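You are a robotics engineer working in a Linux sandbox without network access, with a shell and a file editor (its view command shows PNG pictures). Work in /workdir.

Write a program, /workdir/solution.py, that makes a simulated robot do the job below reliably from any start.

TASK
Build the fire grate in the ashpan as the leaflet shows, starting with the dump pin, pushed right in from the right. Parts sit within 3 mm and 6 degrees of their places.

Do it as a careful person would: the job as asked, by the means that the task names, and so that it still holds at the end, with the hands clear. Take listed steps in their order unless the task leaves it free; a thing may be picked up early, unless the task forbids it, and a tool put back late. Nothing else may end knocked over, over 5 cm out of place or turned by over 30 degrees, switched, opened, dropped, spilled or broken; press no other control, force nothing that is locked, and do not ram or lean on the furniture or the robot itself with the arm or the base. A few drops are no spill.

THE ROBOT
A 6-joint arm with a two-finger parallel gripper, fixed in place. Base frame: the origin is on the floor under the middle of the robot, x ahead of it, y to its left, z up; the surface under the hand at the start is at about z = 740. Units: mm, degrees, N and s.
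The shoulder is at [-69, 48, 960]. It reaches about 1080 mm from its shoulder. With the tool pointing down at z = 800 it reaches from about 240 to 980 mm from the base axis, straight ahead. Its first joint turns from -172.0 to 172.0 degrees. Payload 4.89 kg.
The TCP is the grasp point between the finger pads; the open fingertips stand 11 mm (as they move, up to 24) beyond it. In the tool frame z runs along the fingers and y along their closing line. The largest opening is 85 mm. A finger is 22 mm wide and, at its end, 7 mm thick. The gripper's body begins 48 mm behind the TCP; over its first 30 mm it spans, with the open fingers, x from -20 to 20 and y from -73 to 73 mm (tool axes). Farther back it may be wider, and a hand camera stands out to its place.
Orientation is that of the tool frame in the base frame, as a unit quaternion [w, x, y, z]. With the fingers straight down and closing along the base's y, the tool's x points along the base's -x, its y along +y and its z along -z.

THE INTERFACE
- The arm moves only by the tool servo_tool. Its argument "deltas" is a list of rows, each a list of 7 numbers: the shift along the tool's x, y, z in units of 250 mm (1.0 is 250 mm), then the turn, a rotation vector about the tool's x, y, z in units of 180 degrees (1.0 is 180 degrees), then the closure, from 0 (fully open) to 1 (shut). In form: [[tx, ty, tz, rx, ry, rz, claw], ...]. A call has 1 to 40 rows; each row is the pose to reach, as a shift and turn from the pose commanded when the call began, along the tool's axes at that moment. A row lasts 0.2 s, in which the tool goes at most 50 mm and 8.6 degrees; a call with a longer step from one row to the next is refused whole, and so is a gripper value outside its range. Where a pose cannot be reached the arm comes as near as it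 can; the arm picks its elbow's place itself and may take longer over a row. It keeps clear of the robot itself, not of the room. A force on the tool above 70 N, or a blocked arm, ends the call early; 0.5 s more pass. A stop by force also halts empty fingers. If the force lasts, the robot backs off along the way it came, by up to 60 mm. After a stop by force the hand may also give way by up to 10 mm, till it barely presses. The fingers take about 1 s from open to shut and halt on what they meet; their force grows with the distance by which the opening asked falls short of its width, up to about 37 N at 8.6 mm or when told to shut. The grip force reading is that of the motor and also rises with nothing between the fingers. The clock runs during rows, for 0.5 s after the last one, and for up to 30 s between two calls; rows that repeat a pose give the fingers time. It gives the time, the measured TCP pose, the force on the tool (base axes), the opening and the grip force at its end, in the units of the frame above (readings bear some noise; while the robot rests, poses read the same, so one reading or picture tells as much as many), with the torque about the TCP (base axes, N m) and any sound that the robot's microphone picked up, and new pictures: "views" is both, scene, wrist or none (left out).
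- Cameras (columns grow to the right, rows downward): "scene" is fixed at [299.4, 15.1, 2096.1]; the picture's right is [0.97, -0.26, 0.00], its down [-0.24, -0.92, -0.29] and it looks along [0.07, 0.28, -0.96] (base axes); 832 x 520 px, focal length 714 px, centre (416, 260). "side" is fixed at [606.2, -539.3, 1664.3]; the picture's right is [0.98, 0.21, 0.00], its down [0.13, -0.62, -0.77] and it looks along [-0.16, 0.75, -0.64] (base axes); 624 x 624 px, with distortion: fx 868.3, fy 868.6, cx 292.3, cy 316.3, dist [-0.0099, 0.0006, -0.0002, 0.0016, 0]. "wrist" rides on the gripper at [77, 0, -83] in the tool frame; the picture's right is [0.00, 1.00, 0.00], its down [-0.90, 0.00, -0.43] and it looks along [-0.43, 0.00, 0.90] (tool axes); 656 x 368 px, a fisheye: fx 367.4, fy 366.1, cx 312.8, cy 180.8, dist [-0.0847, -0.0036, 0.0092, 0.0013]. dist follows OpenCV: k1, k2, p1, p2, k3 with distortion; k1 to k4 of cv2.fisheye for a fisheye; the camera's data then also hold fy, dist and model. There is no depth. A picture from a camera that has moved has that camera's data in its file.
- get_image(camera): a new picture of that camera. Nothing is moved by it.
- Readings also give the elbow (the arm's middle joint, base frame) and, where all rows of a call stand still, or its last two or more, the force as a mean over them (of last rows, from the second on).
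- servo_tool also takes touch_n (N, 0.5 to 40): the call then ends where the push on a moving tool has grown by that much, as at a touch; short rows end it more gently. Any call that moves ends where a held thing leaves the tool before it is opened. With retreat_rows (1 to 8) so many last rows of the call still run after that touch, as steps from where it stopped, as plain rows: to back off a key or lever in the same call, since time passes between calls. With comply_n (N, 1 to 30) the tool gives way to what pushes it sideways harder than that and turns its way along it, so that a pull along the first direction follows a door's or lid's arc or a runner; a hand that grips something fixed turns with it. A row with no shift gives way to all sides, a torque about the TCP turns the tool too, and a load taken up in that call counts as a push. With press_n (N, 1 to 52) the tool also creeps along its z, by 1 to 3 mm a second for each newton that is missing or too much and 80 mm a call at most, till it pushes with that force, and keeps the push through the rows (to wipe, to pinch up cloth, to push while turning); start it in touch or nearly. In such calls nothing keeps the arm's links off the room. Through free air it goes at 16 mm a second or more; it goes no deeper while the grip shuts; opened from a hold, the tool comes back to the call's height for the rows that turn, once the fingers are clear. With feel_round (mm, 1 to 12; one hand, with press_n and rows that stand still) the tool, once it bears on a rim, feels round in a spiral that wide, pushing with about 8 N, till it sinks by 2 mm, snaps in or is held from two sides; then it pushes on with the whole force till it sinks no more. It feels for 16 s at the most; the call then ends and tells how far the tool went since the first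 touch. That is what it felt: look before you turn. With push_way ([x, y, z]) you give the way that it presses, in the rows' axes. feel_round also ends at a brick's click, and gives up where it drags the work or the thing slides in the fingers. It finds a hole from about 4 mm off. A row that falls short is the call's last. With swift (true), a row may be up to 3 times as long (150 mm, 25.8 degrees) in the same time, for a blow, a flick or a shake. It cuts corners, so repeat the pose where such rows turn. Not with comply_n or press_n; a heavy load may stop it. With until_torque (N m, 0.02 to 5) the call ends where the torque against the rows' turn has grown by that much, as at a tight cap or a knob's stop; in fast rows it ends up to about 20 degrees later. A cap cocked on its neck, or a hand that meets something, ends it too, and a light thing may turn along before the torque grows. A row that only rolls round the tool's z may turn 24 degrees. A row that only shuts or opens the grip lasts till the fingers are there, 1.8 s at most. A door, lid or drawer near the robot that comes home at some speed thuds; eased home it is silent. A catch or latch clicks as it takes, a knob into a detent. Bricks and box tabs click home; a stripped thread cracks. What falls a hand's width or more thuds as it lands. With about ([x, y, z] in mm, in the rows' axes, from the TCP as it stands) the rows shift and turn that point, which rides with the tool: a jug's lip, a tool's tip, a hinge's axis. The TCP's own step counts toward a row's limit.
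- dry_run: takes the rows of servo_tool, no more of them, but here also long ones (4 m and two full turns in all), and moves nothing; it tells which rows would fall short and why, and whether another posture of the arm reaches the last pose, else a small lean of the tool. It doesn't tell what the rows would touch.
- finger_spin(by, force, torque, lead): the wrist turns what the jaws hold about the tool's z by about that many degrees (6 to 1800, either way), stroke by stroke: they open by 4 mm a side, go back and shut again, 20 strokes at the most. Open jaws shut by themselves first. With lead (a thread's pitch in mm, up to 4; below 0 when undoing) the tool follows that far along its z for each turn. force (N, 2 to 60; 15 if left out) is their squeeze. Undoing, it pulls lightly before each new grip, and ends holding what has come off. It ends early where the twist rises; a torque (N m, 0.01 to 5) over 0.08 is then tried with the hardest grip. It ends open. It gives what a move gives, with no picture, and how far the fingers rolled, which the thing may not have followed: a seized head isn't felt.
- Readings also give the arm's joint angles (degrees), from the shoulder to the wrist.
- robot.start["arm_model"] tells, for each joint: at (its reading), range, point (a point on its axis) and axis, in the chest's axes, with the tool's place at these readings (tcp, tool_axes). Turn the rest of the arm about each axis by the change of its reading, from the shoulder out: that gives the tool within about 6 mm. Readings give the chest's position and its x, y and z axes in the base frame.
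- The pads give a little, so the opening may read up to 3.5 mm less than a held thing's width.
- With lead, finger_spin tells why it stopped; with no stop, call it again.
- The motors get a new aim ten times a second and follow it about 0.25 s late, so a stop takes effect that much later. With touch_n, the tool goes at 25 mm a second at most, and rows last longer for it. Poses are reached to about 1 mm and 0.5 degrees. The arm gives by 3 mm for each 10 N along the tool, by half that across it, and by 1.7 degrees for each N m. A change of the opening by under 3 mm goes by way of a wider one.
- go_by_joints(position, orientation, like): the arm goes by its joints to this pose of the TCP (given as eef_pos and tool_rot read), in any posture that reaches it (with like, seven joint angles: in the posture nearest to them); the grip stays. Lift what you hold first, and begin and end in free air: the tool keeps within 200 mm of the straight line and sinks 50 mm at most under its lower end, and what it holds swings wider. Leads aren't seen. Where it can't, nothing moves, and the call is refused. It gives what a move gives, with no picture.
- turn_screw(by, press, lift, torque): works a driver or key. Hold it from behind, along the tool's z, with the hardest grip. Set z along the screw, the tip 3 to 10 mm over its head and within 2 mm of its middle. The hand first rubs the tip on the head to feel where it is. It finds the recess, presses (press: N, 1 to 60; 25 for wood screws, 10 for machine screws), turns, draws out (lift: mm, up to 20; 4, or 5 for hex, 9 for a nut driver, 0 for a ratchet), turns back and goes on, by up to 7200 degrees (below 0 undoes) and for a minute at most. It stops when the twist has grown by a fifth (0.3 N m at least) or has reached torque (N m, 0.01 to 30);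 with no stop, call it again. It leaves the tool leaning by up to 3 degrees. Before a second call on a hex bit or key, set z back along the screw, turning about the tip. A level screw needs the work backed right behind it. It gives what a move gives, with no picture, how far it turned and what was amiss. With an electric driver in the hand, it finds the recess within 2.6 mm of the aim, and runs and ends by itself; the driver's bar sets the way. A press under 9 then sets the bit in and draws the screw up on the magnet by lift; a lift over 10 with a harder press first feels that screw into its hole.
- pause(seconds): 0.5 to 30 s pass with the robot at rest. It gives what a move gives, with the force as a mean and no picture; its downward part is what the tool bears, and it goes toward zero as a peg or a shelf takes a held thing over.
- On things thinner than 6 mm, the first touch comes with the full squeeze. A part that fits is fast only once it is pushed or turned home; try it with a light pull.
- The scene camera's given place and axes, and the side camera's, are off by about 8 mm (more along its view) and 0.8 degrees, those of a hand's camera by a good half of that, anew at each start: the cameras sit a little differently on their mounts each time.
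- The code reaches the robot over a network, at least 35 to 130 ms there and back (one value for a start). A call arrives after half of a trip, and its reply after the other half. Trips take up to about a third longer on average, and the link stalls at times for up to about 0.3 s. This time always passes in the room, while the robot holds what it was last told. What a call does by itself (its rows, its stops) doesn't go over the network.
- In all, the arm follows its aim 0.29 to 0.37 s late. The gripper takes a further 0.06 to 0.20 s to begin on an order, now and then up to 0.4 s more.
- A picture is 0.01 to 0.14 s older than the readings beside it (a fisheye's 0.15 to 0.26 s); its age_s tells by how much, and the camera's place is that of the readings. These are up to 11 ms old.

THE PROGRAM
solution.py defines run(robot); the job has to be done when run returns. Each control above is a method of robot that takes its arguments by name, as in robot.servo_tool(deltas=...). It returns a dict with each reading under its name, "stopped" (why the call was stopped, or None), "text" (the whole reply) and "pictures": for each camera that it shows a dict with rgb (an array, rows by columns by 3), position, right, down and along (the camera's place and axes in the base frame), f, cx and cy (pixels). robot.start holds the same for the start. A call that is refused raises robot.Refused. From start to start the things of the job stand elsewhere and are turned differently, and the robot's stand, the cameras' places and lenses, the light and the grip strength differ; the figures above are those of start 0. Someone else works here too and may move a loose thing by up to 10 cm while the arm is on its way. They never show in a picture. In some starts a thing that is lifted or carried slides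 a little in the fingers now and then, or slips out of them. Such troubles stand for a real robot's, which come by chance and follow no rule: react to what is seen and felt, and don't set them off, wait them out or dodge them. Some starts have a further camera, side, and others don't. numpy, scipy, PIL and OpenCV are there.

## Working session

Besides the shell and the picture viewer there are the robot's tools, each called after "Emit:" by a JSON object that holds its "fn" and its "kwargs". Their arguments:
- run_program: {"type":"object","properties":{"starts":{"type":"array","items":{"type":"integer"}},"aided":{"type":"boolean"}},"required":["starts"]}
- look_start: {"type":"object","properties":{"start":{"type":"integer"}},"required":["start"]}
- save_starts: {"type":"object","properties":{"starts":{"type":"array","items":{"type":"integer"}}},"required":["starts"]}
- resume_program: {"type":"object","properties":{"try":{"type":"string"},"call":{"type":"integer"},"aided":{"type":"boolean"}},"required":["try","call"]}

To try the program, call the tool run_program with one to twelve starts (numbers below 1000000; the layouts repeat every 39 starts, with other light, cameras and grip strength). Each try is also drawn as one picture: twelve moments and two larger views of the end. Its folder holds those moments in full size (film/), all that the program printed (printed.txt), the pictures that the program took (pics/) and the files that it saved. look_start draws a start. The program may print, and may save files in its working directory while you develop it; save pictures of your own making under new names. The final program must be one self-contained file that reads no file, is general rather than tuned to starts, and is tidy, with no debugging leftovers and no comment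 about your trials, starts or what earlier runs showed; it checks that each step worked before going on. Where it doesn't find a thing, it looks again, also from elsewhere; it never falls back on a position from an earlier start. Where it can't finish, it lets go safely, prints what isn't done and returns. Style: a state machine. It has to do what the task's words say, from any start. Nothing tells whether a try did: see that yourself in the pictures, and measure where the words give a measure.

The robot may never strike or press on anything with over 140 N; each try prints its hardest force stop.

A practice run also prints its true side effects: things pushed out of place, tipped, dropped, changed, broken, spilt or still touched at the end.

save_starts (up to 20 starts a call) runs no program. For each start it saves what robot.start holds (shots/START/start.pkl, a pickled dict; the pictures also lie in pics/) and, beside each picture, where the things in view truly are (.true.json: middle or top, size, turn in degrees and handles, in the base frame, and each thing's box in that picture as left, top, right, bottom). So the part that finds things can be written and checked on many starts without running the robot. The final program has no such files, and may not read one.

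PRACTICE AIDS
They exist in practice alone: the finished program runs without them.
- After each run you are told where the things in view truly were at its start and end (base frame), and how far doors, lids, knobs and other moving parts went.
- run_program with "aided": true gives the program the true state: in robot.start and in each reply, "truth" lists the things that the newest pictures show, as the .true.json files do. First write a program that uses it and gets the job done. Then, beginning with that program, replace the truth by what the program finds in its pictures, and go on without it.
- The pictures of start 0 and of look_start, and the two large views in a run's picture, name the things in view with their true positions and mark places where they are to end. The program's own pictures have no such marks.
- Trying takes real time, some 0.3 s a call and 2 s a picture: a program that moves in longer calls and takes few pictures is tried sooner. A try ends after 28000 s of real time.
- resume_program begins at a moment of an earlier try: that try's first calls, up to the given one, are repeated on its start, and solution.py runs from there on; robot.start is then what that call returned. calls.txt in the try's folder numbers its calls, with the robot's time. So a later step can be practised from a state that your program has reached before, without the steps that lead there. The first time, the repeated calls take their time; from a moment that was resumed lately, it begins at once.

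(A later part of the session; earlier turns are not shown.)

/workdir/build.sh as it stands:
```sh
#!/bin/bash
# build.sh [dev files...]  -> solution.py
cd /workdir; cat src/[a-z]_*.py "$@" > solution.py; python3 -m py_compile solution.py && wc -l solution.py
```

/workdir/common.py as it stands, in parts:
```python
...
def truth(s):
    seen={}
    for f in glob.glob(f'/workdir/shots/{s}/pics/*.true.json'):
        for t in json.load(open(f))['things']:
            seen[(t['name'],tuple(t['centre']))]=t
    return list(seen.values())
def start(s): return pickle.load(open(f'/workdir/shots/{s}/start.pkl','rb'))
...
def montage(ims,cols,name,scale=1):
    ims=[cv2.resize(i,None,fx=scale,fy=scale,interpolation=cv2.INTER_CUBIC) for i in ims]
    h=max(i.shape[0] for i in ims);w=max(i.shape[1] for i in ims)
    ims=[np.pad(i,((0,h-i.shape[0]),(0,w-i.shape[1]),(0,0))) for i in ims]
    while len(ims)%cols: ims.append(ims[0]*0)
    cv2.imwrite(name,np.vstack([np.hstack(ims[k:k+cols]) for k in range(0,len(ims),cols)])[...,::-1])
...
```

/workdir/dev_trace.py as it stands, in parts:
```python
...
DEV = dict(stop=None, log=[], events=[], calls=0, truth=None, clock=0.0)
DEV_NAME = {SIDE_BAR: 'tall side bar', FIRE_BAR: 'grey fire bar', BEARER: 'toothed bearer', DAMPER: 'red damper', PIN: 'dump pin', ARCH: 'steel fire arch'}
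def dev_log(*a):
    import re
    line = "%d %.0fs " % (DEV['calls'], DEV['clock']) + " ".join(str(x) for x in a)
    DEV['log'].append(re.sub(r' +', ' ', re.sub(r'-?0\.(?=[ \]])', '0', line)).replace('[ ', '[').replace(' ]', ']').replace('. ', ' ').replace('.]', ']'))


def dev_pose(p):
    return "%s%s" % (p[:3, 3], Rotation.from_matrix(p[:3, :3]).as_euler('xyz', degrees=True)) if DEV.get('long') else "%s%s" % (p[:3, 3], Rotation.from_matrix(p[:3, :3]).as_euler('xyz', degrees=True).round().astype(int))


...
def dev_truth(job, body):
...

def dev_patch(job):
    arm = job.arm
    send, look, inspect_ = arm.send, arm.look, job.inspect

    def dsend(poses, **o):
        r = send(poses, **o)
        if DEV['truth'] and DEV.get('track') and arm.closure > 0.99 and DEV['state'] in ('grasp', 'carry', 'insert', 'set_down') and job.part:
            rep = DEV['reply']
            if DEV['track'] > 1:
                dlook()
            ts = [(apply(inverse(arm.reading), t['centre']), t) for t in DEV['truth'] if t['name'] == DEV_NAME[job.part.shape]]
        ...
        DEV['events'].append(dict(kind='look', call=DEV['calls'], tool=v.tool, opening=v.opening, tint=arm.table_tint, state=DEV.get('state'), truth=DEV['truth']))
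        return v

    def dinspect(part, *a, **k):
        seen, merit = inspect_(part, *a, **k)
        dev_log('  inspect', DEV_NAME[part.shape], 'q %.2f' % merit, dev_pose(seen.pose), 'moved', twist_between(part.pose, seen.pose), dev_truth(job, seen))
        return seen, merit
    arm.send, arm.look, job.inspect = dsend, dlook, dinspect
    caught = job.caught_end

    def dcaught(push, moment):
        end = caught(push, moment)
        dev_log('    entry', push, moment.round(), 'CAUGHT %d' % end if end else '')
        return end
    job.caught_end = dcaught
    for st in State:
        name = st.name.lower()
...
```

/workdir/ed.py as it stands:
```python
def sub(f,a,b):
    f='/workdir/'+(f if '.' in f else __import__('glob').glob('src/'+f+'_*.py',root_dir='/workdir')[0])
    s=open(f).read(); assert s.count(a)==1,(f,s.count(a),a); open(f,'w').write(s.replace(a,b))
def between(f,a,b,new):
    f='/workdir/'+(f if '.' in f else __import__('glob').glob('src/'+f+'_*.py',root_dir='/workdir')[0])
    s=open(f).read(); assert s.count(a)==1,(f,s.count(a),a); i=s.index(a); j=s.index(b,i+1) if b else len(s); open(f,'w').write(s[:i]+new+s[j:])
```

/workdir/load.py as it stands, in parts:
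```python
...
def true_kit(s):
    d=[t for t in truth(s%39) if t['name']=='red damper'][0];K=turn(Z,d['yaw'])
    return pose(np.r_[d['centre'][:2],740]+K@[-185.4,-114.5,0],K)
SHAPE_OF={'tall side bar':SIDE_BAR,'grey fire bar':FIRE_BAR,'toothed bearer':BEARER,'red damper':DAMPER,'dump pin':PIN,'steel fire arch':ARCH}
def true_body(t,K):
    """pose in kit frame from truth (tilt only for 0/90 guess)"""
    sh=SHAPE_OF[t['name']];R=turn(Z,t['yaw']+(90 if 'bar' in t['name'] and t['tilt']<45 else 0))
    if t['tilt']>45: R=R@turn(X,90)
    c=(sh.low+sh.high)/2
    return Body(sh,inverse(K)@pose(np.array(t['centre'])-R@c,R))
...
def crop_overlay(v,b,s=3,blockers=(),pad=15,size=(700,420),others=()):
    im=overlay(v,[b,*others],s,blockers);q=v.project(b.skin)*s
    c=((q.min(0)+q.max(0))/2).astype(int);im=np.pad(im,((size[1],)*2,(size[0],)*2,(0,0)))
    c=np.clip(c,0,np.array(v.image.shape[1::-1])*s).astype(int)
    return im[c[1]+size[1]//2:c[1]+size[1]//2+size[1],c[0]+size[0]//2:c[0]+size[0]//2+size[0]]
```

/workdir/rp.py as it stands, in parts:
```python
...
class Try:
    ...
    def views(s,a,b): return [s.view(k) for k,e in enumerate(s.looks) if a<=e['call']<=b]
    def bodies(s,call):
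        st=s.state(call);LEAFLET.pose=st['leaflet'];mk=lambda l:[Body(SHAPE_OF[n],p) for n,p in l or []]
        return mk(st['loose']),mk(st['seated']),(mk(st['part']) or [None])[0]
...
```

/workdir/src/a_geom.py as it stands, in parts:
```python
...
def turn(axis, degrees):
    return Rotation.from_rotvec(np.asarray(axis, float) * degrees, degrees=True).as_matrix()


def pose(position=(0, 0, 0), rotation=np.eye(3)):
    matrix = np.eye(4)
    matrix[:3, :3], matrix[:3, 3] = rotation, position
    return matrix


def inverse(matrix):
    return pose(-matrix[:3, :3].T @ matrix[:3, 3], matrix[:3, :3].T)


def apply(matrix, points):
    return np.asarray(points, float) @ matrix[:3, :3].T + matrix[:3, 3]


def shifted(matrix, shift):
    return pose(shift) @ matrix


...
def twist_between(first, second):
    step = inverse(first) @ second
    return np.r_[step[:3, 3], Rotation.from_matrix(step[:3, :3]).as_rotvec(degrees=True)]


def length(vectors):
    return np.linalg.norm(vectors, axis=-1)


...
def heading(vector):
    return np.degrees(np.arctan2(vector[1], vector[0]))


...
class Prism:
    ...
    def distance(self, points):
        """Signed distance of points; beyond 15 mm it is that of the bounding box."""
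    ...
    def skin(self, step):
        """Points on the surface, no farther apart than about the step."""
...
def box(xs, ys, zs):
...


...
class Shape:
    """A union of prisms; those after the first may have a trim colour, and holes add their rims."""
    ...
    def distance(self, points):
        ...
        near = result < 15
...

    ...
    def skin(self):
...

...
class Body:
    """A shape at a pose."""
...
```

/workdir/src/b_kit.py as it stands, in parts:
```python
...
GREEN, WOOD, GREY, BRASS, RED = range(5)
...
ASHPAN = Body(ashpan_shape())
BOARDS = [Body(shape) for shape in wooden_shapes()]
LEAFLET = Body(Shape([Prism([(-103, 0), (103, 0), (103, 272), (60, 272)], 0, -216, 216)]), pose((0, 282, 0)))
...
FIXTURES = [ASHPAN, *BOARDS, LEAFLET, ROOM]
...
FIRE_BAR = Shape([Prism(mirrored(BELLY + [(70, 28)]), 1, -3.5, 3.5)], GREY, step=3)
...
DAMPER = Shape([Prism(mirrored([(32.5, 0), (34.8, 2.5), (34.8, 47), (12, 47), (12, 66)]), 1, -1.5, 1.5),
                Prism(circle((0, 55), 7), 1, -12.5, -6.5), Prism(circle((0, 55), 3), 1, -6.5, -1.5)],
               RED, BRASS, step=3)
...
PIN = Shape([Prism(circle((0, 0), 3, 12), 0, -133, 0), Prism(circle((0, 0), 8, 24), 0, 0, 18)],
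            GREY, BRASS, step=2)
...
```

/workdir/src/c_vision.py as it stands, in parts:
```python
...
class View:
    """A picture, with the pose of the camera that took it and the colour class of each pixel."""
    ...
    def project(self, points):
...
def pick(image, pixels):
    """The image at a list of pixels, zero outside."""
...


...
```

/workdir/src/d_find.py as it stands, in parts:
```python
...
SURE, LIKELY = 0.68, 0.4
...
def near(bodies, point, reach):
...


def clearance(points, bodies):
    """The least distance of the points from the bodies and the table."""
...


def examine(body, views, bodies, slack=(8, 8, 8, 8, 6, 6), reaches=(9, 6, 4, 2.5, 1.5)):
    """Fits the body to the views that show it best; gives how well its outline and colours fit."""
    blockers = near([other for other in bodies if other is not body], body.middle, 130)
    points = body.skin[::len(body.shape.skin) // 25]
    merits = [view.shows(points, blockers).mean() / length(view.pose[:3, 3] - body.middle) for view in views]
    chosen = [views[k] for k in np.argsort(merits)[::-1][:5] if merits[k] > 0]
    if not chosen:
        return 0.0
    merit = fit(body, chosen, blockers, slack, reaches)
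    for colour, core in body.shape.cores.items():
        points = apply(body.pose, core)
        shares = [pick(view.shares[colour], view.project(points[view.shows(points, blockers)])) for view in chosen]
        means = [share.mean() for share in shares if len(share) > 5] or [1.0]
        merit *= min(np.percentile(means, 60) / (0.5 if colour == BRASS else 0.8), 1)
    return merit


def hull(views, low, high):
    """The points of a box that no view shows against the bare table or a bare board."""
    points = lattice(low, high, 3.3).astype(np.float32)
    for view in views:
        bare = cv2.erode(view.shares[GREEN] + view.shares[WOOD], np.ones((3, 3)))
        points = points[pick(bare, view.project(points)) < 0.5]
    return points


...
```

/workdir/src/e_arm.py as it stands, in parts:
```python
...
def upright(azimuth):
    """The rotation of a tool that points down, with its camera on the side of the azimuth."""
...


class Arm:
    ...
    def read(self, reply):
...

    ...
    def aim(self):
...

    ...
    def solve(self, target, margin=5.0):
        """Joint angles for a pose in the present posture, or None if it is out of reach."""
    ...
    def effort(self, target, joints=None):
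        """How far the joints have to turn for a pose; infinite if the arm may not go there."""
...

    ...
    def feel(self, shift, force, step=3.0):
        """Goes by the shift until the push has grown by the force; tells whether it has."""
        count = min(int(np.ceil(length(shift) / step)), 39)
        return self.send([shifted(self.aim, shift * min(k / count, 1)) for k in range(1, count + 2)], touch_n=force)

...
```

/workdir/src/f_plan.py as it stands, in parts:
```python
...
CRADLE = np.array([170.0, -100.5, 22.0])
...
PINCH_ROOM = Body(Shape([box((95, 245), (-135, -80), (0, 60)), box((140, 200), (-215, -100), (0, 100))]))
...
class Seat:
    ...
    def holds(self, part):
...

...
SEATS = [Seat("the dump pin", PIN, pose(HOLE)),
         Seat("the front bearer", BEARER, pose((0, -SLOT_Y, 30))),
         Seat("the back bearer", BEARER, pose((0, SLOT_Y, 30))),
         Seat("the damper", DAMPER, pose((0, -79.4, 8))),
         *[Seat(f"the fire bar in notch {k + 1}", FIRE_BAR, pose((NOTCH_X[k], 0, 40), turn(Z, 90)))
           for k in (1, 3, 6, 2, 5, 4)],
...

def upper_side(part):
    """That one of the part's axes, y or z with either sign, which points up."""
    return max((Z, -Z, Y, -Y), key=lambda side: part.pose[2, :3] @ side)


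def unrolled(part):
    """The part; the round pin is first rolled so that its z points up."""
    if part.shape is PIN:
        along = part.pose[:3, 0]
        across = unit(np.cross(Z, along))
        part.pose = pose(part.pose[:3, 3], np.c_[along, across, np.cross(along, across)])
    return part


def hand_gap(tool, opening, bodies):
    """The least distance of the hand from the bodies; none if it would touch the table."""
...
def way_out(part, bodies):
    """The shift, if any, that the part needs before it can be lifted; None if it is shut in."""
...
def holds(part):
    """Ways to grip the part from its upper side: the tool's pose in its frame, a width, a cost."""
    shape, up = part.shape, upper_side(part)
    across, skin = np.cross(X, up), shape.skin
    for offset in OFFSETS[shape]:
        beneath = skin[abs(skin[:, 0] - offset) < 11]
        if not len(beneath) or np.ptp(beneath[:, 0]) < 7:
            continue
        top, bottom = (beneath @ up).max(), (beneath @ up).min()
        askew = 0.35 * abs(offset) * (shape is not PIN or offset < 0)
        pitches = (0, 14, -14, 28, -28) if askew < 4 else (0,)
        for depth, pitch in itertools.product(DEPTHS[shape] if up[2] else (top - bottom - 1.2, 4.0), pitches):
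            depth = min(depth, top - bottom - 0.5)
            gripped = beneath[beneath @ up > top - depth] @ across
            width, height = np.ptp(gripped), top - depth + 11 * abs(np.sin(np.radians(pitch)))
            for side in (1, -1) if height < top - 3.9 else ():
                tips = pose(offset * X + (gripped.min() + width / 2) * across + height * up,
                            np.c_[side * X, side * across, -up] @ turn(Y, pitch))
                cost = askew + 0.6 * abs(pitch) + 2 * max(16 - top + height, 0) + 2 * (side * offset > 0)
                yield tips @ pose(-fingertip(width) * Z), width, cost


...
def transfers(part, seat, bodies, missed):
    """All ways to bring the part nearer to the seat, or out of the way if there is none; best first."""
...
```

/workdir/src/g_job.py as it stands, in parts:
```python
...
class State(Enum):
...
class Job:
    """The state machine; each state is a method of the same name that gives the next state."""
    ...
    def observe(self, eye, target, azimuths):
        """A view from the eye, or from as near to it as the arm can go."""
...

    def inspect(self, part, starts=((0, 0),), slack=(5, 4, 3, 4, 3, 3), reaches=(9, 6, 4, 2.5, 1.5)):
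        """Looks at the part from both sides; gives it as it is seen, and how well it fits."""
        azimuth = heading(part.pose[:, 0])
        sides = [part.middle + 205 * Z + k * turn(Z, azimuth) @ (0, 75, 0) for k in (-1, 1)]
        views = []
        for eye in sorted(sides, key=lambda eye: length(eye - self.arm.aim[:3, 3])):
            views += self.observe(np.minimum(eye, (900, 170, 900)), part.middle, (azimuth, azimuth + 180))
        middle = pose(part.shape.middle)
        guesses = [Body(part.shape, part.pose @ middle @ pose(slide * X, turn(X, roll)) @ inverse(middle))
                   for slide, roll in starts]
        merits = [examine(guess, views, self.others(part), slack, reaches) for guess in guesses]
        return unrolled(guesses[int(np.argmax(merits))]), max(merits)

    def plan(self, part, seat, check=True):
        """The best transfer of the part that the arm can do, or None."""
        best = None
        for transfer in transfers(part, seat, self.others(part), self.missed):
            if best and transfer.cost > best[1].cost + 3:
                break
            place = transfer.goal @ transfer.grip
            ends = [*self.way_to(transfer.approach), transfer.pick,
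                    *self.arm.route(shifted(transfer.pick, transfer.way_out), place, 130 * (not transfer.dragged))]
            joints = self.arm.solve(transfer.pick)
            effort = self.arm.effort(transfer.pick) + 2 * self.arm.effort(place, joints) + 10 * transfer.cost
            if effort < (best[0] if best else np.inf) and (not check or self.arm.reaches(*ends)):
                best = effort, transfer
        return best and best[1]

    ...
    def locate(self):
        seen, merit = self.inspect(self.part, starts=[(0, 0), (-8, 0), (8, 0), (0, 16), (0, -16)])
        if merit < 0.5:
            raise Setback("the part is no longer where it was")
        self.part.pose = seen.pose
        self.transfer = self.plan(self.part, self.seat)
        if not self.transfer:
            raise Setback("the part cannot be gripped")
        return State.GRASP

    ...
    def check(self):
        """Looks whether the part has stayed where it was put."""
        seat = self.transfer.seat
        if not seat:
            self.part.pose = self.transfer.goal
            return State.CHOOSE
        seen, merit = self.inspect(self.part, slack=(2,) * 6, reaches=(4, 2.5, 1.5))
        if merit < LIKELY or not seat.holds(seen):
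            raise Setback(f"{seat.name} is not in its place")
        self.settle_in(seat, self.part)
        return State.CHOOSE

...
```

```bash
cd /workdir; grep -n "SETBACK" runs/017_start41/trace.txt | head -3; n=$(grep -m1 "SETBACK" runs/017_start41/trace.txt | cut -d' ' -f1); awk -v n=$n '$1>=n-26 && $1<=n' runs/017_start41/trace.txt | cut -c1-200; echo; grep -h "inspect.* bar .*\[[-0-9. ]* \(39\|4[0-9]\)[.0-9]*\]" runs/017_start*/trace.txt | sed 's/.*moved//' | awk '{printf "%s | ", $0} NR%2==0{print ""}' | cut -c1-200
```

```text
137:341 469s SETBACK check the fire bar in notch 3 is not in its place 
204:526 716s SETBACK choose no part can be gripped for the fire arch 
206:569 756s SETBACK choose no part can be gripped for the fire arch 
318 436s inspect grey fire bar q 0.75 [-206.9 106.8 -1.3][1 0 144] moved [-0.6 1.9 -1.4 4.3 0.4 0.1] T-est [0.2 0.4 1.3] yaw 0 tilt 0
319 436s LOCATE (2 cpu) grip [0 0 45][180 0 0] w 7.0 op 21.0 cost 18 out [0 0 0] goal [-18 0 40][0 0 90] drop 7.5
325 450s T grasp [0.3 -0.1 29.9] 1 z 44 op 6.7
326 452s T grasp [0.4 -0.7 29.6] 1 z 69 op 6.7
327 455s T carry [0.2 -0.4 30.1] 1 z 130 op 6.7
327 455s CARRY T-est [-0.4 0 1.1] yaw -0 tilt 1
328 456s T insert [0 0.2 30.3] 1 z 101 op 6.7
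329 457s T insert [0.4 -0.4 30.2] 1 z 104 op 6.7
330 458s T insert [0.4 -0.4 30.1] 1 z 104 op 6.7
331 460s T insert [-0.1 0.1 30] 1 z 103 op 6.7
332 461s T insert [-0.3 0.1 30] 1 z 103 op 6.7
333 462s T insert [0.4 -0.3 30.1] 1 z 94 op 6.7
333 462s entry [-1 0.8 -0.9] [0 14 0] 
341 469s inspect grey fire bar q 0.34 [-18.2 -0.3 40.7][0 4 92] moved [-0.3 0.2 0.7 -0.4 4.4 2.1] T-est [-0.3 -0.9 4.4] yaw -0 tilt 8
341 469s SETBACK check the fire bar in notch 3 is not in its place 

 [0.4 0.4 0.1 0.1 -0.2 0.1] T-est [-0.1 0.7 -0.1] yaw -0 tilt 0 |  [-0.7 -0.2 -0.3 0.2 0 0.1] T-est [0 -0.3 0.3] yaw -0 tilt 0 | 
 [0.2 -0.1 -0.2 0.2 0 0.3] T-est [0.1 0.8 0.2] yaw -0 tilt 0 |  [0.4 0.1 -0.8 0 -0.1 0.1] T-est [0.3 0.6 0.8] yaw -0 tilt 0 | 
 [0.4 -0.9 -0.9 0.6 -0.1 0.1] T-est [-0.1 0.7 0.9] yaw -0 tilt 0 |  [-0.7 -0.4 -0.6 0.3 -0.1 0] T-est [-0.2 0.3 0.6] yaw -0 tilt 0 | 
 [-0.2 0.7 -0.1 -0.1 0 0] T-est [-0.5 -0.2 -0.4] yaw -0 tilt 0 |  [0.2 -1.1 0 0.9 -0.3 0.1] T-est [0.3 0.3 -0.5] yaw -0 tilt 0 | 
 [-0.3 0.3 -0.4 0.1 -0.2 0.1] T-est [-0.5 0.4 0.4] yaw -0 tilt 0 |  [-0.2 -0.5 -0.5 -0.3 0.1 0] T-est [0.4 0.6 0.5] yaw -0 tilt 0 | 
 [0.5 -1.1 -0.4 0.2 -0.1 0] T-est [-0.4 0.2 0.4] yaw -0 tilt 0 |  [0.3 -0.2 -0.6 0.1 0.2 0.1] T-est [0.2 0.5 0.6] yaw -0 tilt 0 | 
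 [-0.2 -0.7 -0.5 0.6 -0.2 0] T-est [-0.1 0.3 0.5] yaw -0 tilt 0 |  [0.3 -0.7 -0.6 0.4 -0.3 0.1] T-est [-0.1 0.5 0.6] yaw -0 tilt 0 | 
 [0.2 0.9 -0.3 -0.1 -0.3 0.3] T-est [-0.6 0 -0.2] yaw -0 tilt 0 |  [0.8 1.2 -0.5 -1 0.3 -0.1] T-est [-0.1 0.2 0] yaw 0 tilt 0 | 
 [-0.7 0.5 0.3 0.2 0 0.2] T-est [-0.1 -0.1 -0.3] yaw -0 tilt 0 |  [0.3 0.9 -0.4 0.1 0.1 0] T-est [0.3 0.3 0.4] yaw -0 tilt 0 | 
 [0.7 -0.2 -0.1 0.4 -0.2 0] T-est [-0.2 0 0.1] yaw -0 tilt 0 |  [-0.3 0.2 0.7 -0.4 4.4 2.1] T-est [-0.3 -0.9 4.4] yaw -0 tilt 8 | 
 [0.5 -0.2 -0.5 0.5 -0.2 0] T-est [0.6 0.1 0.5] yaw -0 tilt 0 |  [-1 0.2 -0.3 -0.1 -0.1 -0.1] T-est [0.3 0.2 0.3] yaw 0 tilt 0 | 
 [-0.6 1.5 -0.3 0 -0.2 0.1] T-est [0.2 -0.2 -0.2] yaw -0 tilt 0 |  [-0.6 -0.9 -0.4 0.6 -0.1 0] T-est [-0.2 -0.2 -0.1] yaw -0 tilt 0 | 
 [0.2 -1.1 -0.4 -0.2 -0.1 0.3] T-est [0.1 0 0.4] yaw -0 tilt 0 |  [0.7 -0.8 -0.2 0.4 -0.1 0] T-est [-0.4 0.5 0.2] yaw -0 tilt 0 | 
 [-0.4 -1.7 0.2 0.5 -0.1 0] T-est [-0.6 0.2 -0.2] yaw -0 tilt 0 |  [-0.3 0.3 0 -0.1 -0.1 0.2] T-est [0.1 0.2 0] yaw -0 tilt 0 | 
 [-0.9 -1 0.1 0.5 -0.1 0.2] T-est [0.1 0 -0.1] yaw -0 tilt 0 |  [0.8 0.3 -0.1 0.5 -0.1 0.1] T-est [0.1 0.4 0.1] yaw -0 tilt 0 | 
 [-0.8 1.1 -0.3 0.3 0.1 0] T-est [0 -0.1 0.3] yaw 0 tilt 0 |  [-0.6 -0.4 -0.3 0.5 -0.1 0] T-est [-0.6 -0.2 0.3] yaw -0 tilt 0 | 
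 [-0.7 1.2 -0.1 -0.4 0 0.2] T-est [0.3 -0.1 0.1] yaw -0 tilt 0 |  [-0.7 -0.3 -0.3 0.5 -0.2 0.3] T-est [-0.5 -0.1 0.3] yaw -0 tilt 0 | 
 [0.6 -0.8 -0.2 -0.4 0 0] T-est [0.2 0.7 0.2] yaw -0 tilt 0 |  [-1.5 0.1 -0.7 0.6 0.1 0.1] T-est [-0.6 0.6 0.7] yaw -0 tilt 0 | 
 [0.1 -0.8 0.1 0.6 -0.1 0] T-est [-0.5 -0.1 -0.1] yaw -0 tilt 0 |  [-0.7 0.5 0.3 -0.1 0 0] T-est [0 -0.2 -0.3] yaw -0 tilt 0 | 
 [-0.9 4 -2 10.7 0.5 0] T-est [1 1.4 -10.5] yaw -0 tilt 0 |  [6.1 -0.1 -0.3 1.3 -2.5 0.3] T-est [-4.9 1.8 -13.1] yaw -1 tilt 0 | 
 [-4.7 -0.2 0.7 0.2 -0.4 -0.2] T-est [-0.3 1.6 -11.2] yaw -1 tilt 0 | 
```

```bash
cd /workdir; cat > a.py <<'E'
from rp import *
T=Try('017_start43');vs=T.views(487,492);loose,seated,part=T.bodies(490)
part=[b for b in loose if np.allclose(b.pose,part.pose)][0]
others=FIXTURES+[b for b in loose+seated if b is not part]
print(part.pose[:3].round(2), len(vs))
middle=pose(part.shape.middle);ims=[]
for slide,roll in [(0,0),(0,16),(0,-16)]:
    g=Body(part.shape,part.pose@middle@pose(slide*X,turn(X,roll))@inverse(middle))
    m=examine(g,vs,others,(5,4,3,4,3,3));print(m,g.middle,Rotation.from_matrix(g.pose[:3,:3]).as_euler('xyz',degrees=True),g.skin[:,2].min())
    if roll<=0: ims+=[crop_overlay(v,g,2,size=(560,260)) for v in vs]
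ims+=[crop_overlay(v,Body(Shape([box((0,.1),(0,.1),(0,.1))],GREY),pose(g.middle)),2,size=(560,260)) for v in vs]
montage(ims,2,'pics/a.png')
E
python3 a.py
```

```text
[[  -0.98   -0.     -0.22 -200.36]
 [   0.22   -0.     -0.98 -111.28]
 [   0.     -1.      0.      3.13]] 2
0.7892376681614349 [-203.27 -124.38    3.21] [-90.31  -0.04 167.24] -0.4174250002409874
0.7982062780269058 [-203.22 -124.45    3.14] [-88.77  -0.14 167.26] -0.7289273174319777
0.8454545454545455 [-203.39 -125.15    4.7 ] [-107.03   -0.08  167.21] -2.841930281637408Traceback (most recent call last):
  File "/workdir/a.py", line 11, in <module>
    ims+=[crop_overlay(v,Body(Shape([box((0,.1),(0,.1),(0,.1))],GREY),pose(g.middle)),2,size=(560,260)) for v in vs]
          ~~~~~~~~~~~~^^^^^^^^^^^^^^^^^^^^^^^^^^^^^^^^^^^^^^^^^^^^^^^^^^^^^^^^^^^^^^^^^^^^^^^^^^^^^^^^^
  File "/workdir/load.py", line 23, in crop_overlay
    im=overlay(v,[b,*others],s,blockers);q=v.project(b.skin)*s
  File "/workdir/load.py", line 18, in overlay
    p,t,o,tint=outline(b,v.pose[:3,3]);seen=v.shows(p,[x for x in bodies if x.shape.colour!=WOOD or x is b]+list(blockers))
               ~~~~~~~^^^^^^^^^^^^^^^^
  File "/workdir/src/c_vision.py", line 69, in outline
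    (edges, colours), eye = body.shape.edges, apply(inverse(body.pose), eye)
                            ^^^^^^^^^^^^^^^^
    val = self.func(instance)
  File "/workdir/src/a_geom.py", line 229, in edges
    point, _, first, second = edges.transpose(1, 0, 2)
                              ~~~~~~~~~~~~~~~^^^^^^^^^
ValueError: axes don't match array
```

```bash
cd /workdir; sed -i '/^ims+=\[crop_overlay(v,Body/d' a.py; python3 a.py >/dev/null
```

```text
(no output)
```

View /workdir/pics/a.png

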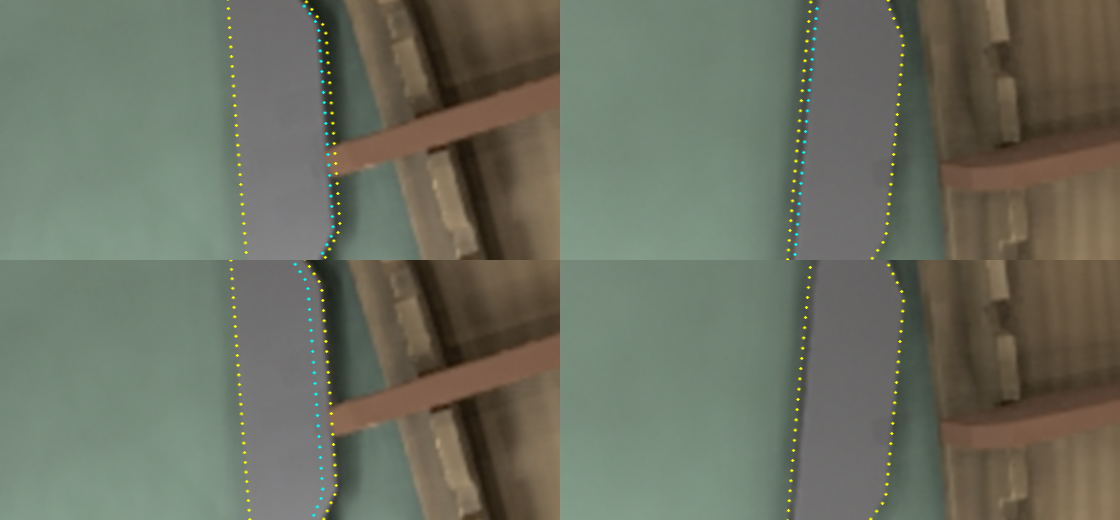

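```bash
cd /workdir; cat ed.py; cat > e.py <<'E'
from ed import *
sub('f','''            depth = min(depth, top - bottom - 0.5)
''','')
sub('f','''DEPTHS[shape] if up[2] else (top - bottom - 1.2, 4.0), pitches''','''DEPTHS[shape] if up[2] else (min(top - bottom - 1.2, 16), 4), pitches''')
between('f','def upper_side(part):','def unrolled(part):','')
sub('d','''def examine(body, views''','''def upper_side(part):
    """That one of the part's axes, y or z with either sign, which points up."""
    return max((Z, -Z, Y, -Y), key=lambda side: part.pose[2, :3] @ side)


def examine(body, views''')
sub('d','''def hull(views''','''def levelled(part):
    """The part, laid level on the table with the same side up."""
    swing = Rotation.align_vectors(Z, part.pose[:3, :3] @ upper_side(part))[0].as_matrix()
    place = pose(part.middle, swing @ part.pose[:3, :3]) @ pose(-part.shape.middle)
    return Body(part.shape, shifted(place, -Z * apply(place, part.shape.skin)[:, 2].min()))


def refine(part, views, bodies):
    """The part as the views show it, and its merit; a pose in which it can rest is preferred."""
    middle, others, fits = pose(part.shape.middle), near(bodies, part.middle, 90), []
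    for slide, roll in [(0, 0), (-8, 0), (8, 0), (0, 16), (0, -16)]:
        guess = Body(part.shape, part.pose @ middle @ pose(slide * X, turn(X, roll)) @ inverse(middle))
        fits.append((guess, examine(guess, views, bodies, (5, 4, 3, 4, 3, 3)) - 0.04 * bool(roll)))
        if not roll and part.skin[:, 2].min() < 4 and part.shape not in (PIN, DAMPER):
            level, fixed = levelled(guess), abs(upper_side(guess))
            fits.append((level, examine(level, views, bodies, np.r_[5 - 5 * fixed, 3 * fixed] + 1e-3) + 0.08))
    merits = [merit + 0.06 * min(clearance(body.skin, others) + 1, 0) for body, merit in fits]
    return fits[int(np.argmax(merits))][0], max(merits)


def hull(views''')
between('g','    def inspect(self','    def plan(self','''    def views_of(self, part):
        """Views of the part from both sides."""
        azimuth = heading(part.pose[:, 0])
        sides = [part.middle + 205 * Z + k * turn(Z, azimuth) @ (0, 75, 0) for k in (-1, 1)]
        views = []
        for eye in sorted(sides, key=lambda eye: length(eye - self.arm.aim[:3, 3])):
            views += self.observe(np.minimum(eye, (900, 170, 900)), part.middle, (azimuth, azimuth + 180))
        return views

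''')
sub('g','''self.inspect(self.part, starts=[(0, 0), (-8, 0), (8, 0), (0, 16), (0, -16)])''','''refine(self.part, self.views_of(self.part), self.others(self.part))''')
sub('g','''self.part.pose = seen.pose''','''self.part.pose = unrolled(seen).pose''')
sub('g','''        seen, merit = self.inspect(self.part, slack=(2,) * 6, reaches=(4, 2.5, 1.5))
        if merit < LIKELY or not seat.holds(seen):''','''        seen = Body(seat.shape, self.part.pose)
        merit = examine(seen, self.views_of(seen), self.others(self.part), (2,) * 6, (4, 2.5, 1.5))
        if merit < LIKELY or not seat.holds(unrolled(seen)):''')
sub('e','count = min(int(np.ceil(length(shift) / step)), 39)','count = min(int(length(shift) / step) + 1, 39)')
E
python3 e.py; python3 - <<'E'
import re
s=open('/workdir/dev_trace.py').read()
s=s.replace("send, look, inspect_ = arm.send, arm.look, job.inspect","send, look, refine_, examine_ = arm.send, arm.look, refine, examine")
a=s.index("    def dinspect");b=s.index("    caught = job.caught_end")
s=s[:a]+'''    def drefine(part, *a, **k):
        seen, merit = refine_(part, *a, **k)
        dev_log('  inspect', DEV_NAME[part.shape], 'q %.2f' % merit, dev_pose(seen.pose), 'moved', twist_between(part.pose, seen.pose), dev_truth(job, seen))
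        return seen, merit

    def dexamine(body, *a, **k):
        before = body.pose
        merit = examine_(body, *a, **k)
        if DEV['state'] == 'check':
            dev_log('  inspect', DEV_NAME[body.shape], 'q %.2f' % merit, dev_pose(body.pose), 'moved', twist_between(before, body.pose), dev_truth(job, body))
        return merit
    arm.send, arm.look = dsend, dlook
    globals().update(refine=drefine, examine=dexamine)
'''+s[b:]
s=s.replace("    dev_patch(job)\n","    DEV.get('setup', lambda job: 0)(job)\n    dev_patch(job)\n")
open('/workdir/dev_trace.py','w').write(s)
E
cat > v/flat.py <<'E'
SETBACKS=3
DEV['track']=1
def _setup(job):
    choose=job.choose
    def c():
        if SEATS[0] not in job.seated and any(PINCH_ROOM.distance(b.skin).min()<0 for b in job.loose if b.shape is PIN): return choose()
        parts=[b for b in job.loose if b.shape is FIRE_BAR and (upper_side(b)[2]<=0 or DEV.get('hard',lambda b:0)(b))]
        job.transfers+=1
        if not parts or job.transfers>8: return State.DONE
        part=min(parts,key=lambda p:length(p.middle-CRADLE))
        obs=[p for p in job.loose if p is not part and PINCH_ROOM.distance(p.skin).min()<0]
        job.part,job.seat=(obs[0],None) if obs else (part,SEATS[4])
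        return State.LOCATE
    job.choose=c
DEV['setup']=_setup
E
time python3 t_plan.py 0 13 33 38 28 6 8 11 2>&1 | tail; ./build.sh dev_trace.py v/flat.py
```

```text
def sub(f,a,b):
    f='/workdir/'+(f if '.' in f else __import__('glob').glob('src/'+f+'_*.py',root_dir='/workdir')[0])
    s=open(f).read(); assert s.count(a)==1,(f,s.count(a),a); open(f,'w').write(s.replace(a,b))
def between(f,a,b,new):
    f='/workdir/'+(f if '.' in f else __import__('glob').glob('src/'+f+'_*.py',root_dir='/workdir')[0])
    s=open(f).read(); assert s.count(a)==1,(f,s.count(a),a); i=s.index(a); j=s.index(b,i+1) if b else len(s); open(f,'w').write(s[:i]+new+s[j:])
0 4s 0 0 bar [ -64. -111.    3.] c86 [170. -94.  26.]
13 10s 0 1 bar [-87.  32.  14.] c32 ; per [185. 114.  39.] c30 
33 4s 0 0 
38 5s 0 0 
28 13s 0 0 bar [ 2. 84. 22.] c164 [  3. 113.   0.]
6 8s 0 0 bar [ -3. 110.   3.] c80 [170. -94.  26.]; bar [-90. -24.  14.] c20 
8 5s 0 1 bar [ 70. 115.   3.] c80 [170. -94.  26.]; pin [156. -20.   6.] c154 [ 341. -197.    8.]
11 3s 0 0 bar [-376. -132.    3.] c80 [170. -94.  26.]
1771 solution.py
real	0m54.118s
user	0m50.628s
sys	0m0.309s
```

Emit:
{"fn": "run_program", "kwargs": {"starts": [0,6,11], "aided": true}}

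```text
start 0: the program ran to its end; ended at 170 s after 130 calls; force stops 0; side effects: none; picture: runs/018_start0/film.png
truly, at the start (base frame, mm): tall side bar middle [272.0, 598.0, 768.0], turned -45.0 degrees; grey fire bar middle [402.0, 677.0, 754.0], turned 16.0 degrees; grey fire bar middle [371.0, 391.0, 743.0], turned -23.0 degrees; grey fire bar middle [293.0, 576.0, 764.0], turned -45.0 degrees; grey fire bar middle [315.0, 555.0, 764.0], turned -45.0 degrees; grey fire bar middle [429.0, 202.0, 754.0], turned 168.0 degrees; grey fire bar middle [380.0, 270.0, 754.0], turned -22.0 degrees; tall side bar middle [336.0, 534.0, 768.0], turned -45.0 degrees; toothed bearer middle [647.0, 315.0, 759.0], turned -45.0 degrees; toothed bearer middle [679.0, 346.0, 759.0], turned -45.0 degrees; red damper middle [707.0, 374.0, 779.0], turned -45.0 degrees; dump pin middle [585.0, 249.0, 748.0], turned -10.0 degrees; steel fire arch middle [83.0, 602.0, 760.0], turned 86.0 degrees
truly, at the end (base frame, mm): tall side bar middle [272.0, 598.0, 768.0], turned -45.0 degrees; grey fire bar middle [402.0, 677.0, 754.0], turned 16.0 degrees; grey fire bar middle [362.0, 94.0, 754.0], turned -135.0 degrees; grey fire bar middle [293.0, 576.0, 764.0], turned -45.0 degrees; grey fire bar middle [315.0, 555.0, 764.0], turned -45.0 degrees; grey fire bar middle [429.0, 202.0, 754.0], turned 168.0 degrees; grey fire bar middle [379.0, 270.0, 754.0], turned -21.0 degrees; tall side bar middle [336.0, 534.0, 768.0], turned -45.0 degrees; toothed bearer middle [647.0, 315.0, 759.0], turned -45.0 degrees; toothed bearer middle [679.0, 346.0, 759.0], turned -45.0 degrees; red damper middle [707.0, 374.0, 779.0], turned -45.0 degrees; dump pin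 middle [468.0, 388.0, 767.0], turned -45.0 degrees; steel fire arch middle [83.0, 602.0, 760.0], turned 86.0 degrees; brass hanger nut middle [682.0, 117.0, 745.0], turned -45.0 degrees; brass hanger nut middle [718.0, 81.0, 745.0], turned -45.0 degrees; steel centre nut middle [739.0, 138.0, 746.0], turned -45.0 degrees
seated 1 setbacks 0 clock 170.0

start 6: the program ran to its end; ended at 167 s after 145 calls; force stops 0; side effects: none; picture: runs/018_start6/film.png
truly, at the start (base frame, mm): tall side bar middle [715.0, 280.0, 768.0], turned -90.0 degrees; grey fire bar middle [670.0, 420.0, 754.0], turned -74.0 degrees; grey fire bar middle [591.0, 72.0, 754.0], turned -156.0 degrees; grey fire bar middle [913.0, 199.0, 754.0], turned 177.0 degrees; grey fire bar middle [860.0, 3.0, 743.0], turned -179.0 degrees; grey fire bar middle [715.0, 160.0, 764.0], turned -90.0 degrees; grey fire bar middle [727.0, 90.0, 754.0], turned 95.0 degrees; tall side bar middle [715.0, 190.0, 768.0], turned -90.0 degrees; toothed bearer middle [780.0, -185.0, 759.0], turned -90.0 degrees; toothed bearer middle [825.0, -185.0, 759.0], turned -90.0 degrees; red damper middle [865.0, -185.0, 779.0], turned -90.0 degrees; dump pin middle [676.0, -73.0, 752.0], turned 153.0 degrees; steel fire arch middle [833.0, 225.0, 760.0], turned -96.0 degrees; brass hanger nut middle [665.0, -350.0, 745.0], turned -90.0 degrees; brass hanger nut middle [665.0, -400.0, 745.0], turned -90.0 degrees
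truly, at the end (base frame, mm): tall side bar middle [715.0, 280.0, 768.0], turned -90.0 degrees; grey fire bar middle [670.0, 420.0, 754.0], turned -74.0 degrees; grey fire bar middle [591.0, 72.0, 754.0], turned -156.0 degrees; grey fire bar middle [913.0, 199.0, 754.0], turned 177.0 degrees; grey fire bar middle [860.0, 3.0, 743.0], turned -179.0 degrees; grey fire bar middle [715.0, 160.0, 764.0], turned -90.0 degrees; grey fire bar middle [727.0, 90.0, 754.0], turned 95.0 degrees; tall side bar middle [715.0, 190.0, 768.0], turned -90.0 degrees; toothed bearer middle [780.0, -185.0, 759.0], turned -90.0 degrees; toothed bearer middle [825.0, -185.0, 759.0], turned -90.0 degrees; red damper middle [865.0, -185.0, 779.0], turned -90.0 degrees; dump pin middle [676.0, -73.0, 752.0], turned 153.0 degrees; steel fire arch middle [833.0, 225.0, 760.0], turned -96.0 degrees; fire grate leaflet middle [1035.0, -45.0, 873.0], turned -90.0 degrees; red spring buckle middle [840.0, -375.0, 765.0], turned -84.0 degrees; red clamp block middle [775.0, -375.0, 744.0], turned -97.0 degrees
LOCATE: the part cannot be gripped
LOCATE: the part cannot be gripped
LOCATE: the part cannot be gripped
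Not done: the dump pin is not in its place.
Not done: the front bearer is not in its place.
Not done: the back bearer is not in its place.
Not done: the damper is not in its place.
Not done: the fire bar in notch 2 is not in its place.
Not done: the fire bar in notch 4 is not in its place.
Not done: the fire bar in notch 7 is not in its place.
Not done: the fire bar in notch 3 is not in its place.
Not done: the fire bar in notch 6 is not in its place.
Not done: the fire bar in notch 5 is not in its place.
Not done: the left side bar is not in its place.
Not done: the right side bar is not in its place.
Not done: the fire arch is not in its place.
seated 0 setbacks 3 clock 167.3

start 11: the program ran to its end; ended at 190 s after 137 calls; force stops 0; side effects: none; picture: runs/018_start11/film.png
truly, at the start (base frame, mm): tall side bar middle [378.0, 491.0, 768.0], turned -45.0 degrees; grey fire bar middle [242.0, 491.0, 743.0], turned 113.0 degrees; grey fire bar middle [286.0, 571.0, 754.0], turned 102.0 degrees; grey fire bar middle [400.0, 470.0, 764.0], turned -45.0 degrees; grey fire bar middle [421.0, 449.0, 764.0], turned -45.0 degrees; grey fire bar middle [532.0, 119.0, 754.0], turned -122.0 degrees; grey fire bar middle [397.0, 278.0, 754.0], turned -137.0 degrees; tall side bar middle [442.0, 428.0, 768.0], turned -45.0 degrees; toothed bearer middle [753.0, 209.0, 759.0], turned -45.0 degrees; toothed bearer middle [785.0, 240.0, 759.0], turned -45.0 degrees; red damper middle [813.0, 268.0, 779.0], turned -45.0 degrees; dump pin middle [707.0, 102.0, 746.0], turned -74.0 degrees; steel fire arch middle [527.0, 500.0, 760.0], turned -47.0 degrees; brass hanger nut middle [788.0, 11.0, 745.0], turned -45.0 degrees; brass hanger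 nut middle [824.0, -25.0, 745.0], turned -45.0 degrees; steel centre nut middle [845.0, 32.0, 746.0], turned -45.0 degrees
truly, at the end (base frame, mm): tall side bar middle [378.0, 491.0, 768.0], turned -45.0 degrees; grey fire bar middle [469.0, -13.0, 754.0], turned 45.0 degrees; grey fire bar middle [286.0, 571.0, 754.0], turned 102.0 degrees; grey fire bar middle [400.0, 470.0, 764.0], turned -45.0 degrees; grey fire bar middle [421.0, 449.0, 764.0], turned -45.0 degrees; grey fire bar middle [472.0, 47.0, 754.0], turned -135.0 degrees; grey fire bar middle [397.0, 278.0, 754.0], turned -137.0 degrees; tall side bar middle [442.0, 428.0, 768.0], turned -45.0 degrees; toothed bearer middle [753.0, 209.0, 759.0], turned -45.0 degrees; toothed bearer middle [785.0, 240.0, 759.0], turned -45.0 degrees; red damper middle [813.0, 268.0, 779.0], turned -45.0 degrees; dump pin middle [574.0, 282.0, 767.0], turned -45.0 degrees; steel fire arch middle [527.0, 500.0, 760.0], turned -47.0 degrees; brass hanger nut middle [788.0, 11.0, 745.0], turned -45.0 degrees; brass hanger nut middle [824.0, -25.0, 745.0], turned -45.0 degrees; steel centre nut middle [845.0, 32.0, 746.0], turned -45.0 degrees
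seated 1 setbacks 0 clock 190.0
```

```bash
cd /workdir; grep -v " T " runs/018_start6/trace.txt | cut -c1-260 | head -12; echo; awk '$1>=75' runs/018_start0/trace.txt | cut -c1-200
```

```text
1 0s FIND_KIT (1 cpu) 
40 37s SURVEY (10 cpu) seated 0 loose 13; bar[-280 -35 29] bar[-190 -34 29] bar[-160 -35 24] per[185 115 39] rer[185 75 19] rer[185 30 20] bar[-3 110 4][0 1 0] rch[-225 83 21] pin[74 -74 12] bar[-89 -23 14] bar[-198 163 14] bar[-420 -80 14] bar[-72 -159 14]
46 51s inspect grey fire bar q 0.94 [-3.1 123.8 3.5][90 0 1] moved [0.4 -0.5 0.4 -1.1 -0.1 0.3] T-est [0.4 0.2 -0.5] yaw 0 tilt 90
46 51s SETBACK locate the part cannot be gripped 
88 97s SURVEY (2 cpu) seated 0 loose 13; bar[-280 -35 29] bar[-190 -35 28] bar[-160 -35 24] per[185 114 39] rer[185 75 19] rer[185 30 20] bar[-3 110 3][0 1 0] rch[-225 83 20] pin[74 -74 12] bar[-89 -23 14] bar[-199 164 13] bar[-420 -80 14] bar[-72 -159 13]
94 104s inspect grey fire bar q 0.98 [-2.7 123.9 3.5][90 0 1] moved [0.7 0.1 0.3 -1 0.1 0.2] T-est [0 0.1 -0.5] yaw 0 tilt 90
94 104s SETBACK locate the part cannot be gripped 
136 150s SURVEY (2 cpu) seated 0 loose 13; bar[-280 -35 29] bar[-190 -35 29] bar[-160 -35 24] per[185 115 40] rer[185 75 19] rer[185 31 20] bar[-3 110 4][0 1 0] rch[-225 83 20] pin[74 -74 13] bar[-89 -23 14] bar[-198 164 13] bar[-420 -80 14] bar[-73 -159 14]
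142 158s inspect grey fire bar q 0.99 [-3 123.9 3.5][90 0 1] moved [0.2 -0.4 0.2 -0.7 0 0] T-est [0.2 0 -0.5] yaw 0 tilt 90
142 158s SETBACK locate the part cannot be gripped 

79 103s inspect grey fire bar q 0.75 [-64.4 -97.5 2.7][-91 0 -179] moved [0.2 0.2 0.1 -0.2 -0.1 0.4] T-est [-0.1 0.5 0.5] yaw -69 tilt 90
81 103s LOCATE (3 cpu) grip [27 -21.2 14][-90 0 0] w 28.0 op 42.0 cost 92 out [0 0 0] goal [170 -94.5 25.5][-90 0 -180] drop 0.0
88 119s T grasp [-26.1 -0.3 20.9] 90 z 24 op 27.9
89 122s T grasp [-26.3 0.3 20.5] 90 z 49 op 27.9
90 124s T carry [-26.4 0.3 20.2] 89 z 108 op 27.9
90 124s CARRY T-est [-0.4 0.3 0.7] yaw -5 tilt 89
91 126s T set_down [-26.9 -0.1 20.4] 89 z 56 op 27.9
92 127s T set_down [-26.4 0 20.1] 89 z 57 op 27.9
93 128s T set_down [-26.4 0 20.1] 89 z 57 op 27.9
94 129s T set_down [-26.8 0.3 20.5] 89 z 56 op 27.9
95 131s T set_down [-26.3 0.4 20.9] 89 z 46 op 27.9
95 131s feel 6 [143.4 -108.2 45.9][180 0 -180] F [1.2 0.5 0.1] op 27.9 STOP 
103 138s inspect grey fire bar q 0.64 [169.6 -94.7 15][-58 0 -180] moved [0.4 10.5 0.2 32.2 -0.1 0] T-est [0.2 0.3 0.6] yaw -0 tilt 60
113 138s LOCATE (1 cpu) grip [0 0 38][180 0 0] w 7.0 op 39.0 cost 0 out [0 0 0] goal [140 -327.5 0][0 0 180] drop 0.0
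121 155s T grasp [-0.3 0.1 25.2] 55 z 41 op 6.7
122 158s T grasp [-0.3 -0.3 25.3] 55 z 67 op 6.7
123 161s T carry [0.2 0.1 26.1] 0 z 122 op 6.7
123 161s CARRY T-est [-0.4 0.1 -2] yaw 0 tilt 0
124 162s T set_down [0.1 -0.1 25.5] 0 z 49 op 6.7
125 163s T set_down [0.1 -0.1 26.1] 0 z 48 op 6.7
126 164s T set_down [-0.4 -0.6 25.5] 0 z 49 op 6.7
127 166s T set_down [0.1 0 26.2] 0 z 48 op 6.7
128 167s T set_down [0.5 0.1 25.4] 0 z 39 op 6.7
128 167s feel 6 [139.7 -327.6 39.4][-180 0 180] F [-0.2 0.5 1] op 6.7 STOP 
```

```bash
cd /workdir; cat >> rp.py <<'E'
class R:
    def __init__(s,st): s.start=st
def offline(name,call):
    """a Job as it was at a call of a try (no dry runs)"""
    exec(open('/workdir/src/g_job.py').read(),globals()) if 'Job' not in globals() else 0
    T=Try(name);s=int(name.split('start')[1]);job=Job(R(start(s%39)));job.arm.kit,job.arm.mount=T.kit,T.mount
    job.loose,seated,part=T.bodies(call);job.seated={seat:b for seat in SEATS for b in seated if np.allclose(b.pose,seat.pose)}
    job.part=next((b for b in job.loose if part is not None and np.allclose(b.pose,part.pose)),part)
    tool=inverse(T.kit)@[e for e in T.looks if e['call']<=call][-1]['tool']
    for t in (pose((0,-100,200),upright(270)),tool):
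        j=job.arm.solve(t,-10);job.arm.joints=j if j is not None else job.arm.joints
    job.arm.reading=job.arm.command=T.kit@tool
    return T,job
E
cat > a.py <<'E'
from rp import *
T,job=offline('018_start6',46);arm=job.arm;p=job.part
print(LEAFLET.pose[:3].round(2),p.pose[:3].round(2),way_out(p,job.others(p)))
for g,w,c in sorted(holds(p),key=lambda h:h[2])[:12]:
    pk=p.pose@g;print(g[:3,3],c,[round(hand_gap(pk,w+8,[b]),1) for b in (ASHPAN,BOARDS[0],LEAFLET)],arm.effort(pk))
for k,t in zip(range(8),transfers(p,SEATS[4],job.others(p),[])):
    print(t.cost,t.grip[:3,3],t.goal[:3,3],arm.effort(t.pick),arm.effort(t.goal@t.grip))
E
python3 a.py
```

```text
[[  1.   0.   0.  44.]
 [  0.   1.   0. 289.]
 [  0.   0.   1.   0.]] [[  1.     0.01   0.02  -3.49]
 [  0.02  -0.02  -1.   124.15]
 [ -0.01   1.    -0.02   4.05]] [0. 0. 0.]
[ 0.   21.15 14.  ] 20.4 [np.float64(-8.8), np.float64(-1.6), np.float64(15.0)] 25.012465358118575
[ 0.   21.15 14.  ] 20.4 [np.float64(-8.8), np.float64(-1.6), np.float64(15.0)] 190.54510609607772
[-9.   21.15 14.  ] 23.549999999999997 [np.float64(-8.8), np.float64(-1.7), np.float64(15.0)] 25.00061823889547
[ 9.   21.15 14.  ] 23.549999999999997 [np.float64(-8.9), np.float64(-1.4), np.float64(15.0)] 189.89871929405948
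[ 0.   22.95 14.  ] 24.0 [np.float64(-10.3), np.float64(-1.6), np.float64(15.0)] 25.01249499505404
[ 0.   22.95 14.  ] 24.0 [np.float64(-10.3), np.float64(-1.6), np.float64(15.0)] 190.54388259294794
[-9.   21.15 14.  ] 25.549999999999997 [np.float64(-8.8), np.float64(-1.7), np.float64(15.0)] 191.19295425503995
[ 9.   21.15 14.  ] 25.549999999999997 [np.float64(-8.9), np.float64(-1.4), np.float64(15.0)] 25.024226515086454
[-18.    21.15  14.  ] 26.7 [np.float64(-8.7), np.float64(-1.8), np.float64(15.0)] 24.9886872677709
[18.   21.15 14.  ] 26.7 [np.float64(-8.9), np.float64(-1.3), np.float64(15.0)] 189.2539579890121
[-9.   22.95 14.  ] 27.15 [np.float64(-10.4), np.float64(-1.7), np.float64(15.0)] 25.00065058605834
[ 9.   22.95 14.  ] 27.15 [np.float64(-10.2), np.float64(-1.4), np.float64(15.0)] 189.8974692471776
```

```bash
cd /workdir; cat > mkposes.py <<'E'
from load import *
import json
out={}
for s in range(39):
    K=true_kit(s);st=start(s);parts=[]
    for t in truth(s):
        if t['name'] not in SHAPE_OF: continue
        sh=SHAPE_OF[t['name']]
        if sh is DAMPER: parts.append((t['name'],pose((185,120,6))));continue
        if sh is PIN or t['tilt']<3:
            b=true_body(dict(t,tilt=0),K)
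            if sh is PIN:
                b.pose=b.pose@pose(sh.middle,turn(Y,-t['tilt']))@pose(-sh.middle)
            parts.append((t['name'],b.pose));continue
        cands=[]
        if t['tilt']>60: Rs=[turn(Z,y)@turn(X,t['tilt']) for y in range(0,360,1)]
        else: Rs=[turn(Z,t['yaw']+90)@turn(np.array([np.cos(a),np.sin(a),0]),t['tilt']) for a in np.radians(np.arange(0,360,10))]
        for R in Rs:
            P=pose(t['centre'],R)@pose(-sh.middle);sc=0
            for cam in st['pictures']:
                th=[x for x in json.load(open(glob.glob(f'shots/{s}/pics/*{cam}.true.json')[0]))['things'] if x['centre']==t['centre']]
                if not th or cam=='wrist': continue
                v=out.setdefault((s,cam),None) or View(st['pictures'][cam]);out[s,cam]=v
                q=v.project(apply(P,sh.skin[::3]));bx=np.array([k for k in th[0].values() if isinstance(k,list) and len(k)==4][0],float)
                off=(bx[:2]+bx[2:])/2-(q.min(0)+q.max(0))/2
                sc+=pick(v.shares[GREY],q+off-.5).mean()-0.01*abs(np.ptp(q,axis=0)-(bx[2:]-bx[:2])).sum()
            b=Body(sh,inverse(K)@P)
            cands.append((sc+0.03*min(clearance(b.skin[::2],[ASHPAN]+BOARDS)+1,0),b.pose))
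        sc,P=max(cands,key=lambda c:c[0]);parts.append((t['name'],P));b=Body(sh,P)
        print(s,t['name'][:4],t['tilt'],b.middle.round(),Rotation.from_matrix(P[:3,:3]).as_euler('xyz',degrees=True).round(),round(sc,2),round(clearance(b.skin,[ASHPAN]+BOARDS),1))
    out={k:v for k,v in out.items() if isinstance(k,int)};out[s]=parts
pickle.dump(out,open('poses.pkl','wb'))
print({s:len(p) for s,p in out.items() if len(p)!=13})
E
time python3 mkposes.py
```

```text
0 grey 90 [ -64. -111.    3.] [90.  0. -0.] 1.83 -0.5
6 grey 90 [ -3. 110.   3.] [ 90.   0. 180.] 1.89 -0.5
8 grey 90 [ 70. 115.   3.] [ 90.   0. 131.] 1.9 -0.5
11 grey 90 [-376. -132.    3.] [ 90.   0. -86.] 1.88 -0.5
13 grey 8 [ -17. -132.   18.] [ 5. -6. 78.] 1.85 -1.1
19 grey 90 [ -28. -126.    3.] [90.  0. 22.] 1.84 -0.5
21 grey 90 [  51. -121.    3.] [ 90.  -0. -15.] 1.82 -0.5
25 grey 8 [-315. -124.   18.] [ -4.   7. -96.] 1.65 -0.9
27 grey 90 [-94. -69.   3.] [ 90.   0. -98.] 1.32 -0.5
29 grey 76 [ -76. -135.    8.] [ 76.   0. 104.] 1.69 -0.2
33 grey 10 [-67. 104.  19.] [  -2.  -10. -115.] 1.94 -0.0
35 grey 7 [-378.  -38.   17.] [ -1.   7. 156.] 1.74 -0.6
36 grey 90 [-377.   35.    3.] [ 90.   0. -87.] 1.85 -0.5
{}
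real	0m9.609s
user	0m6.821s
sys	0m0.346s
```

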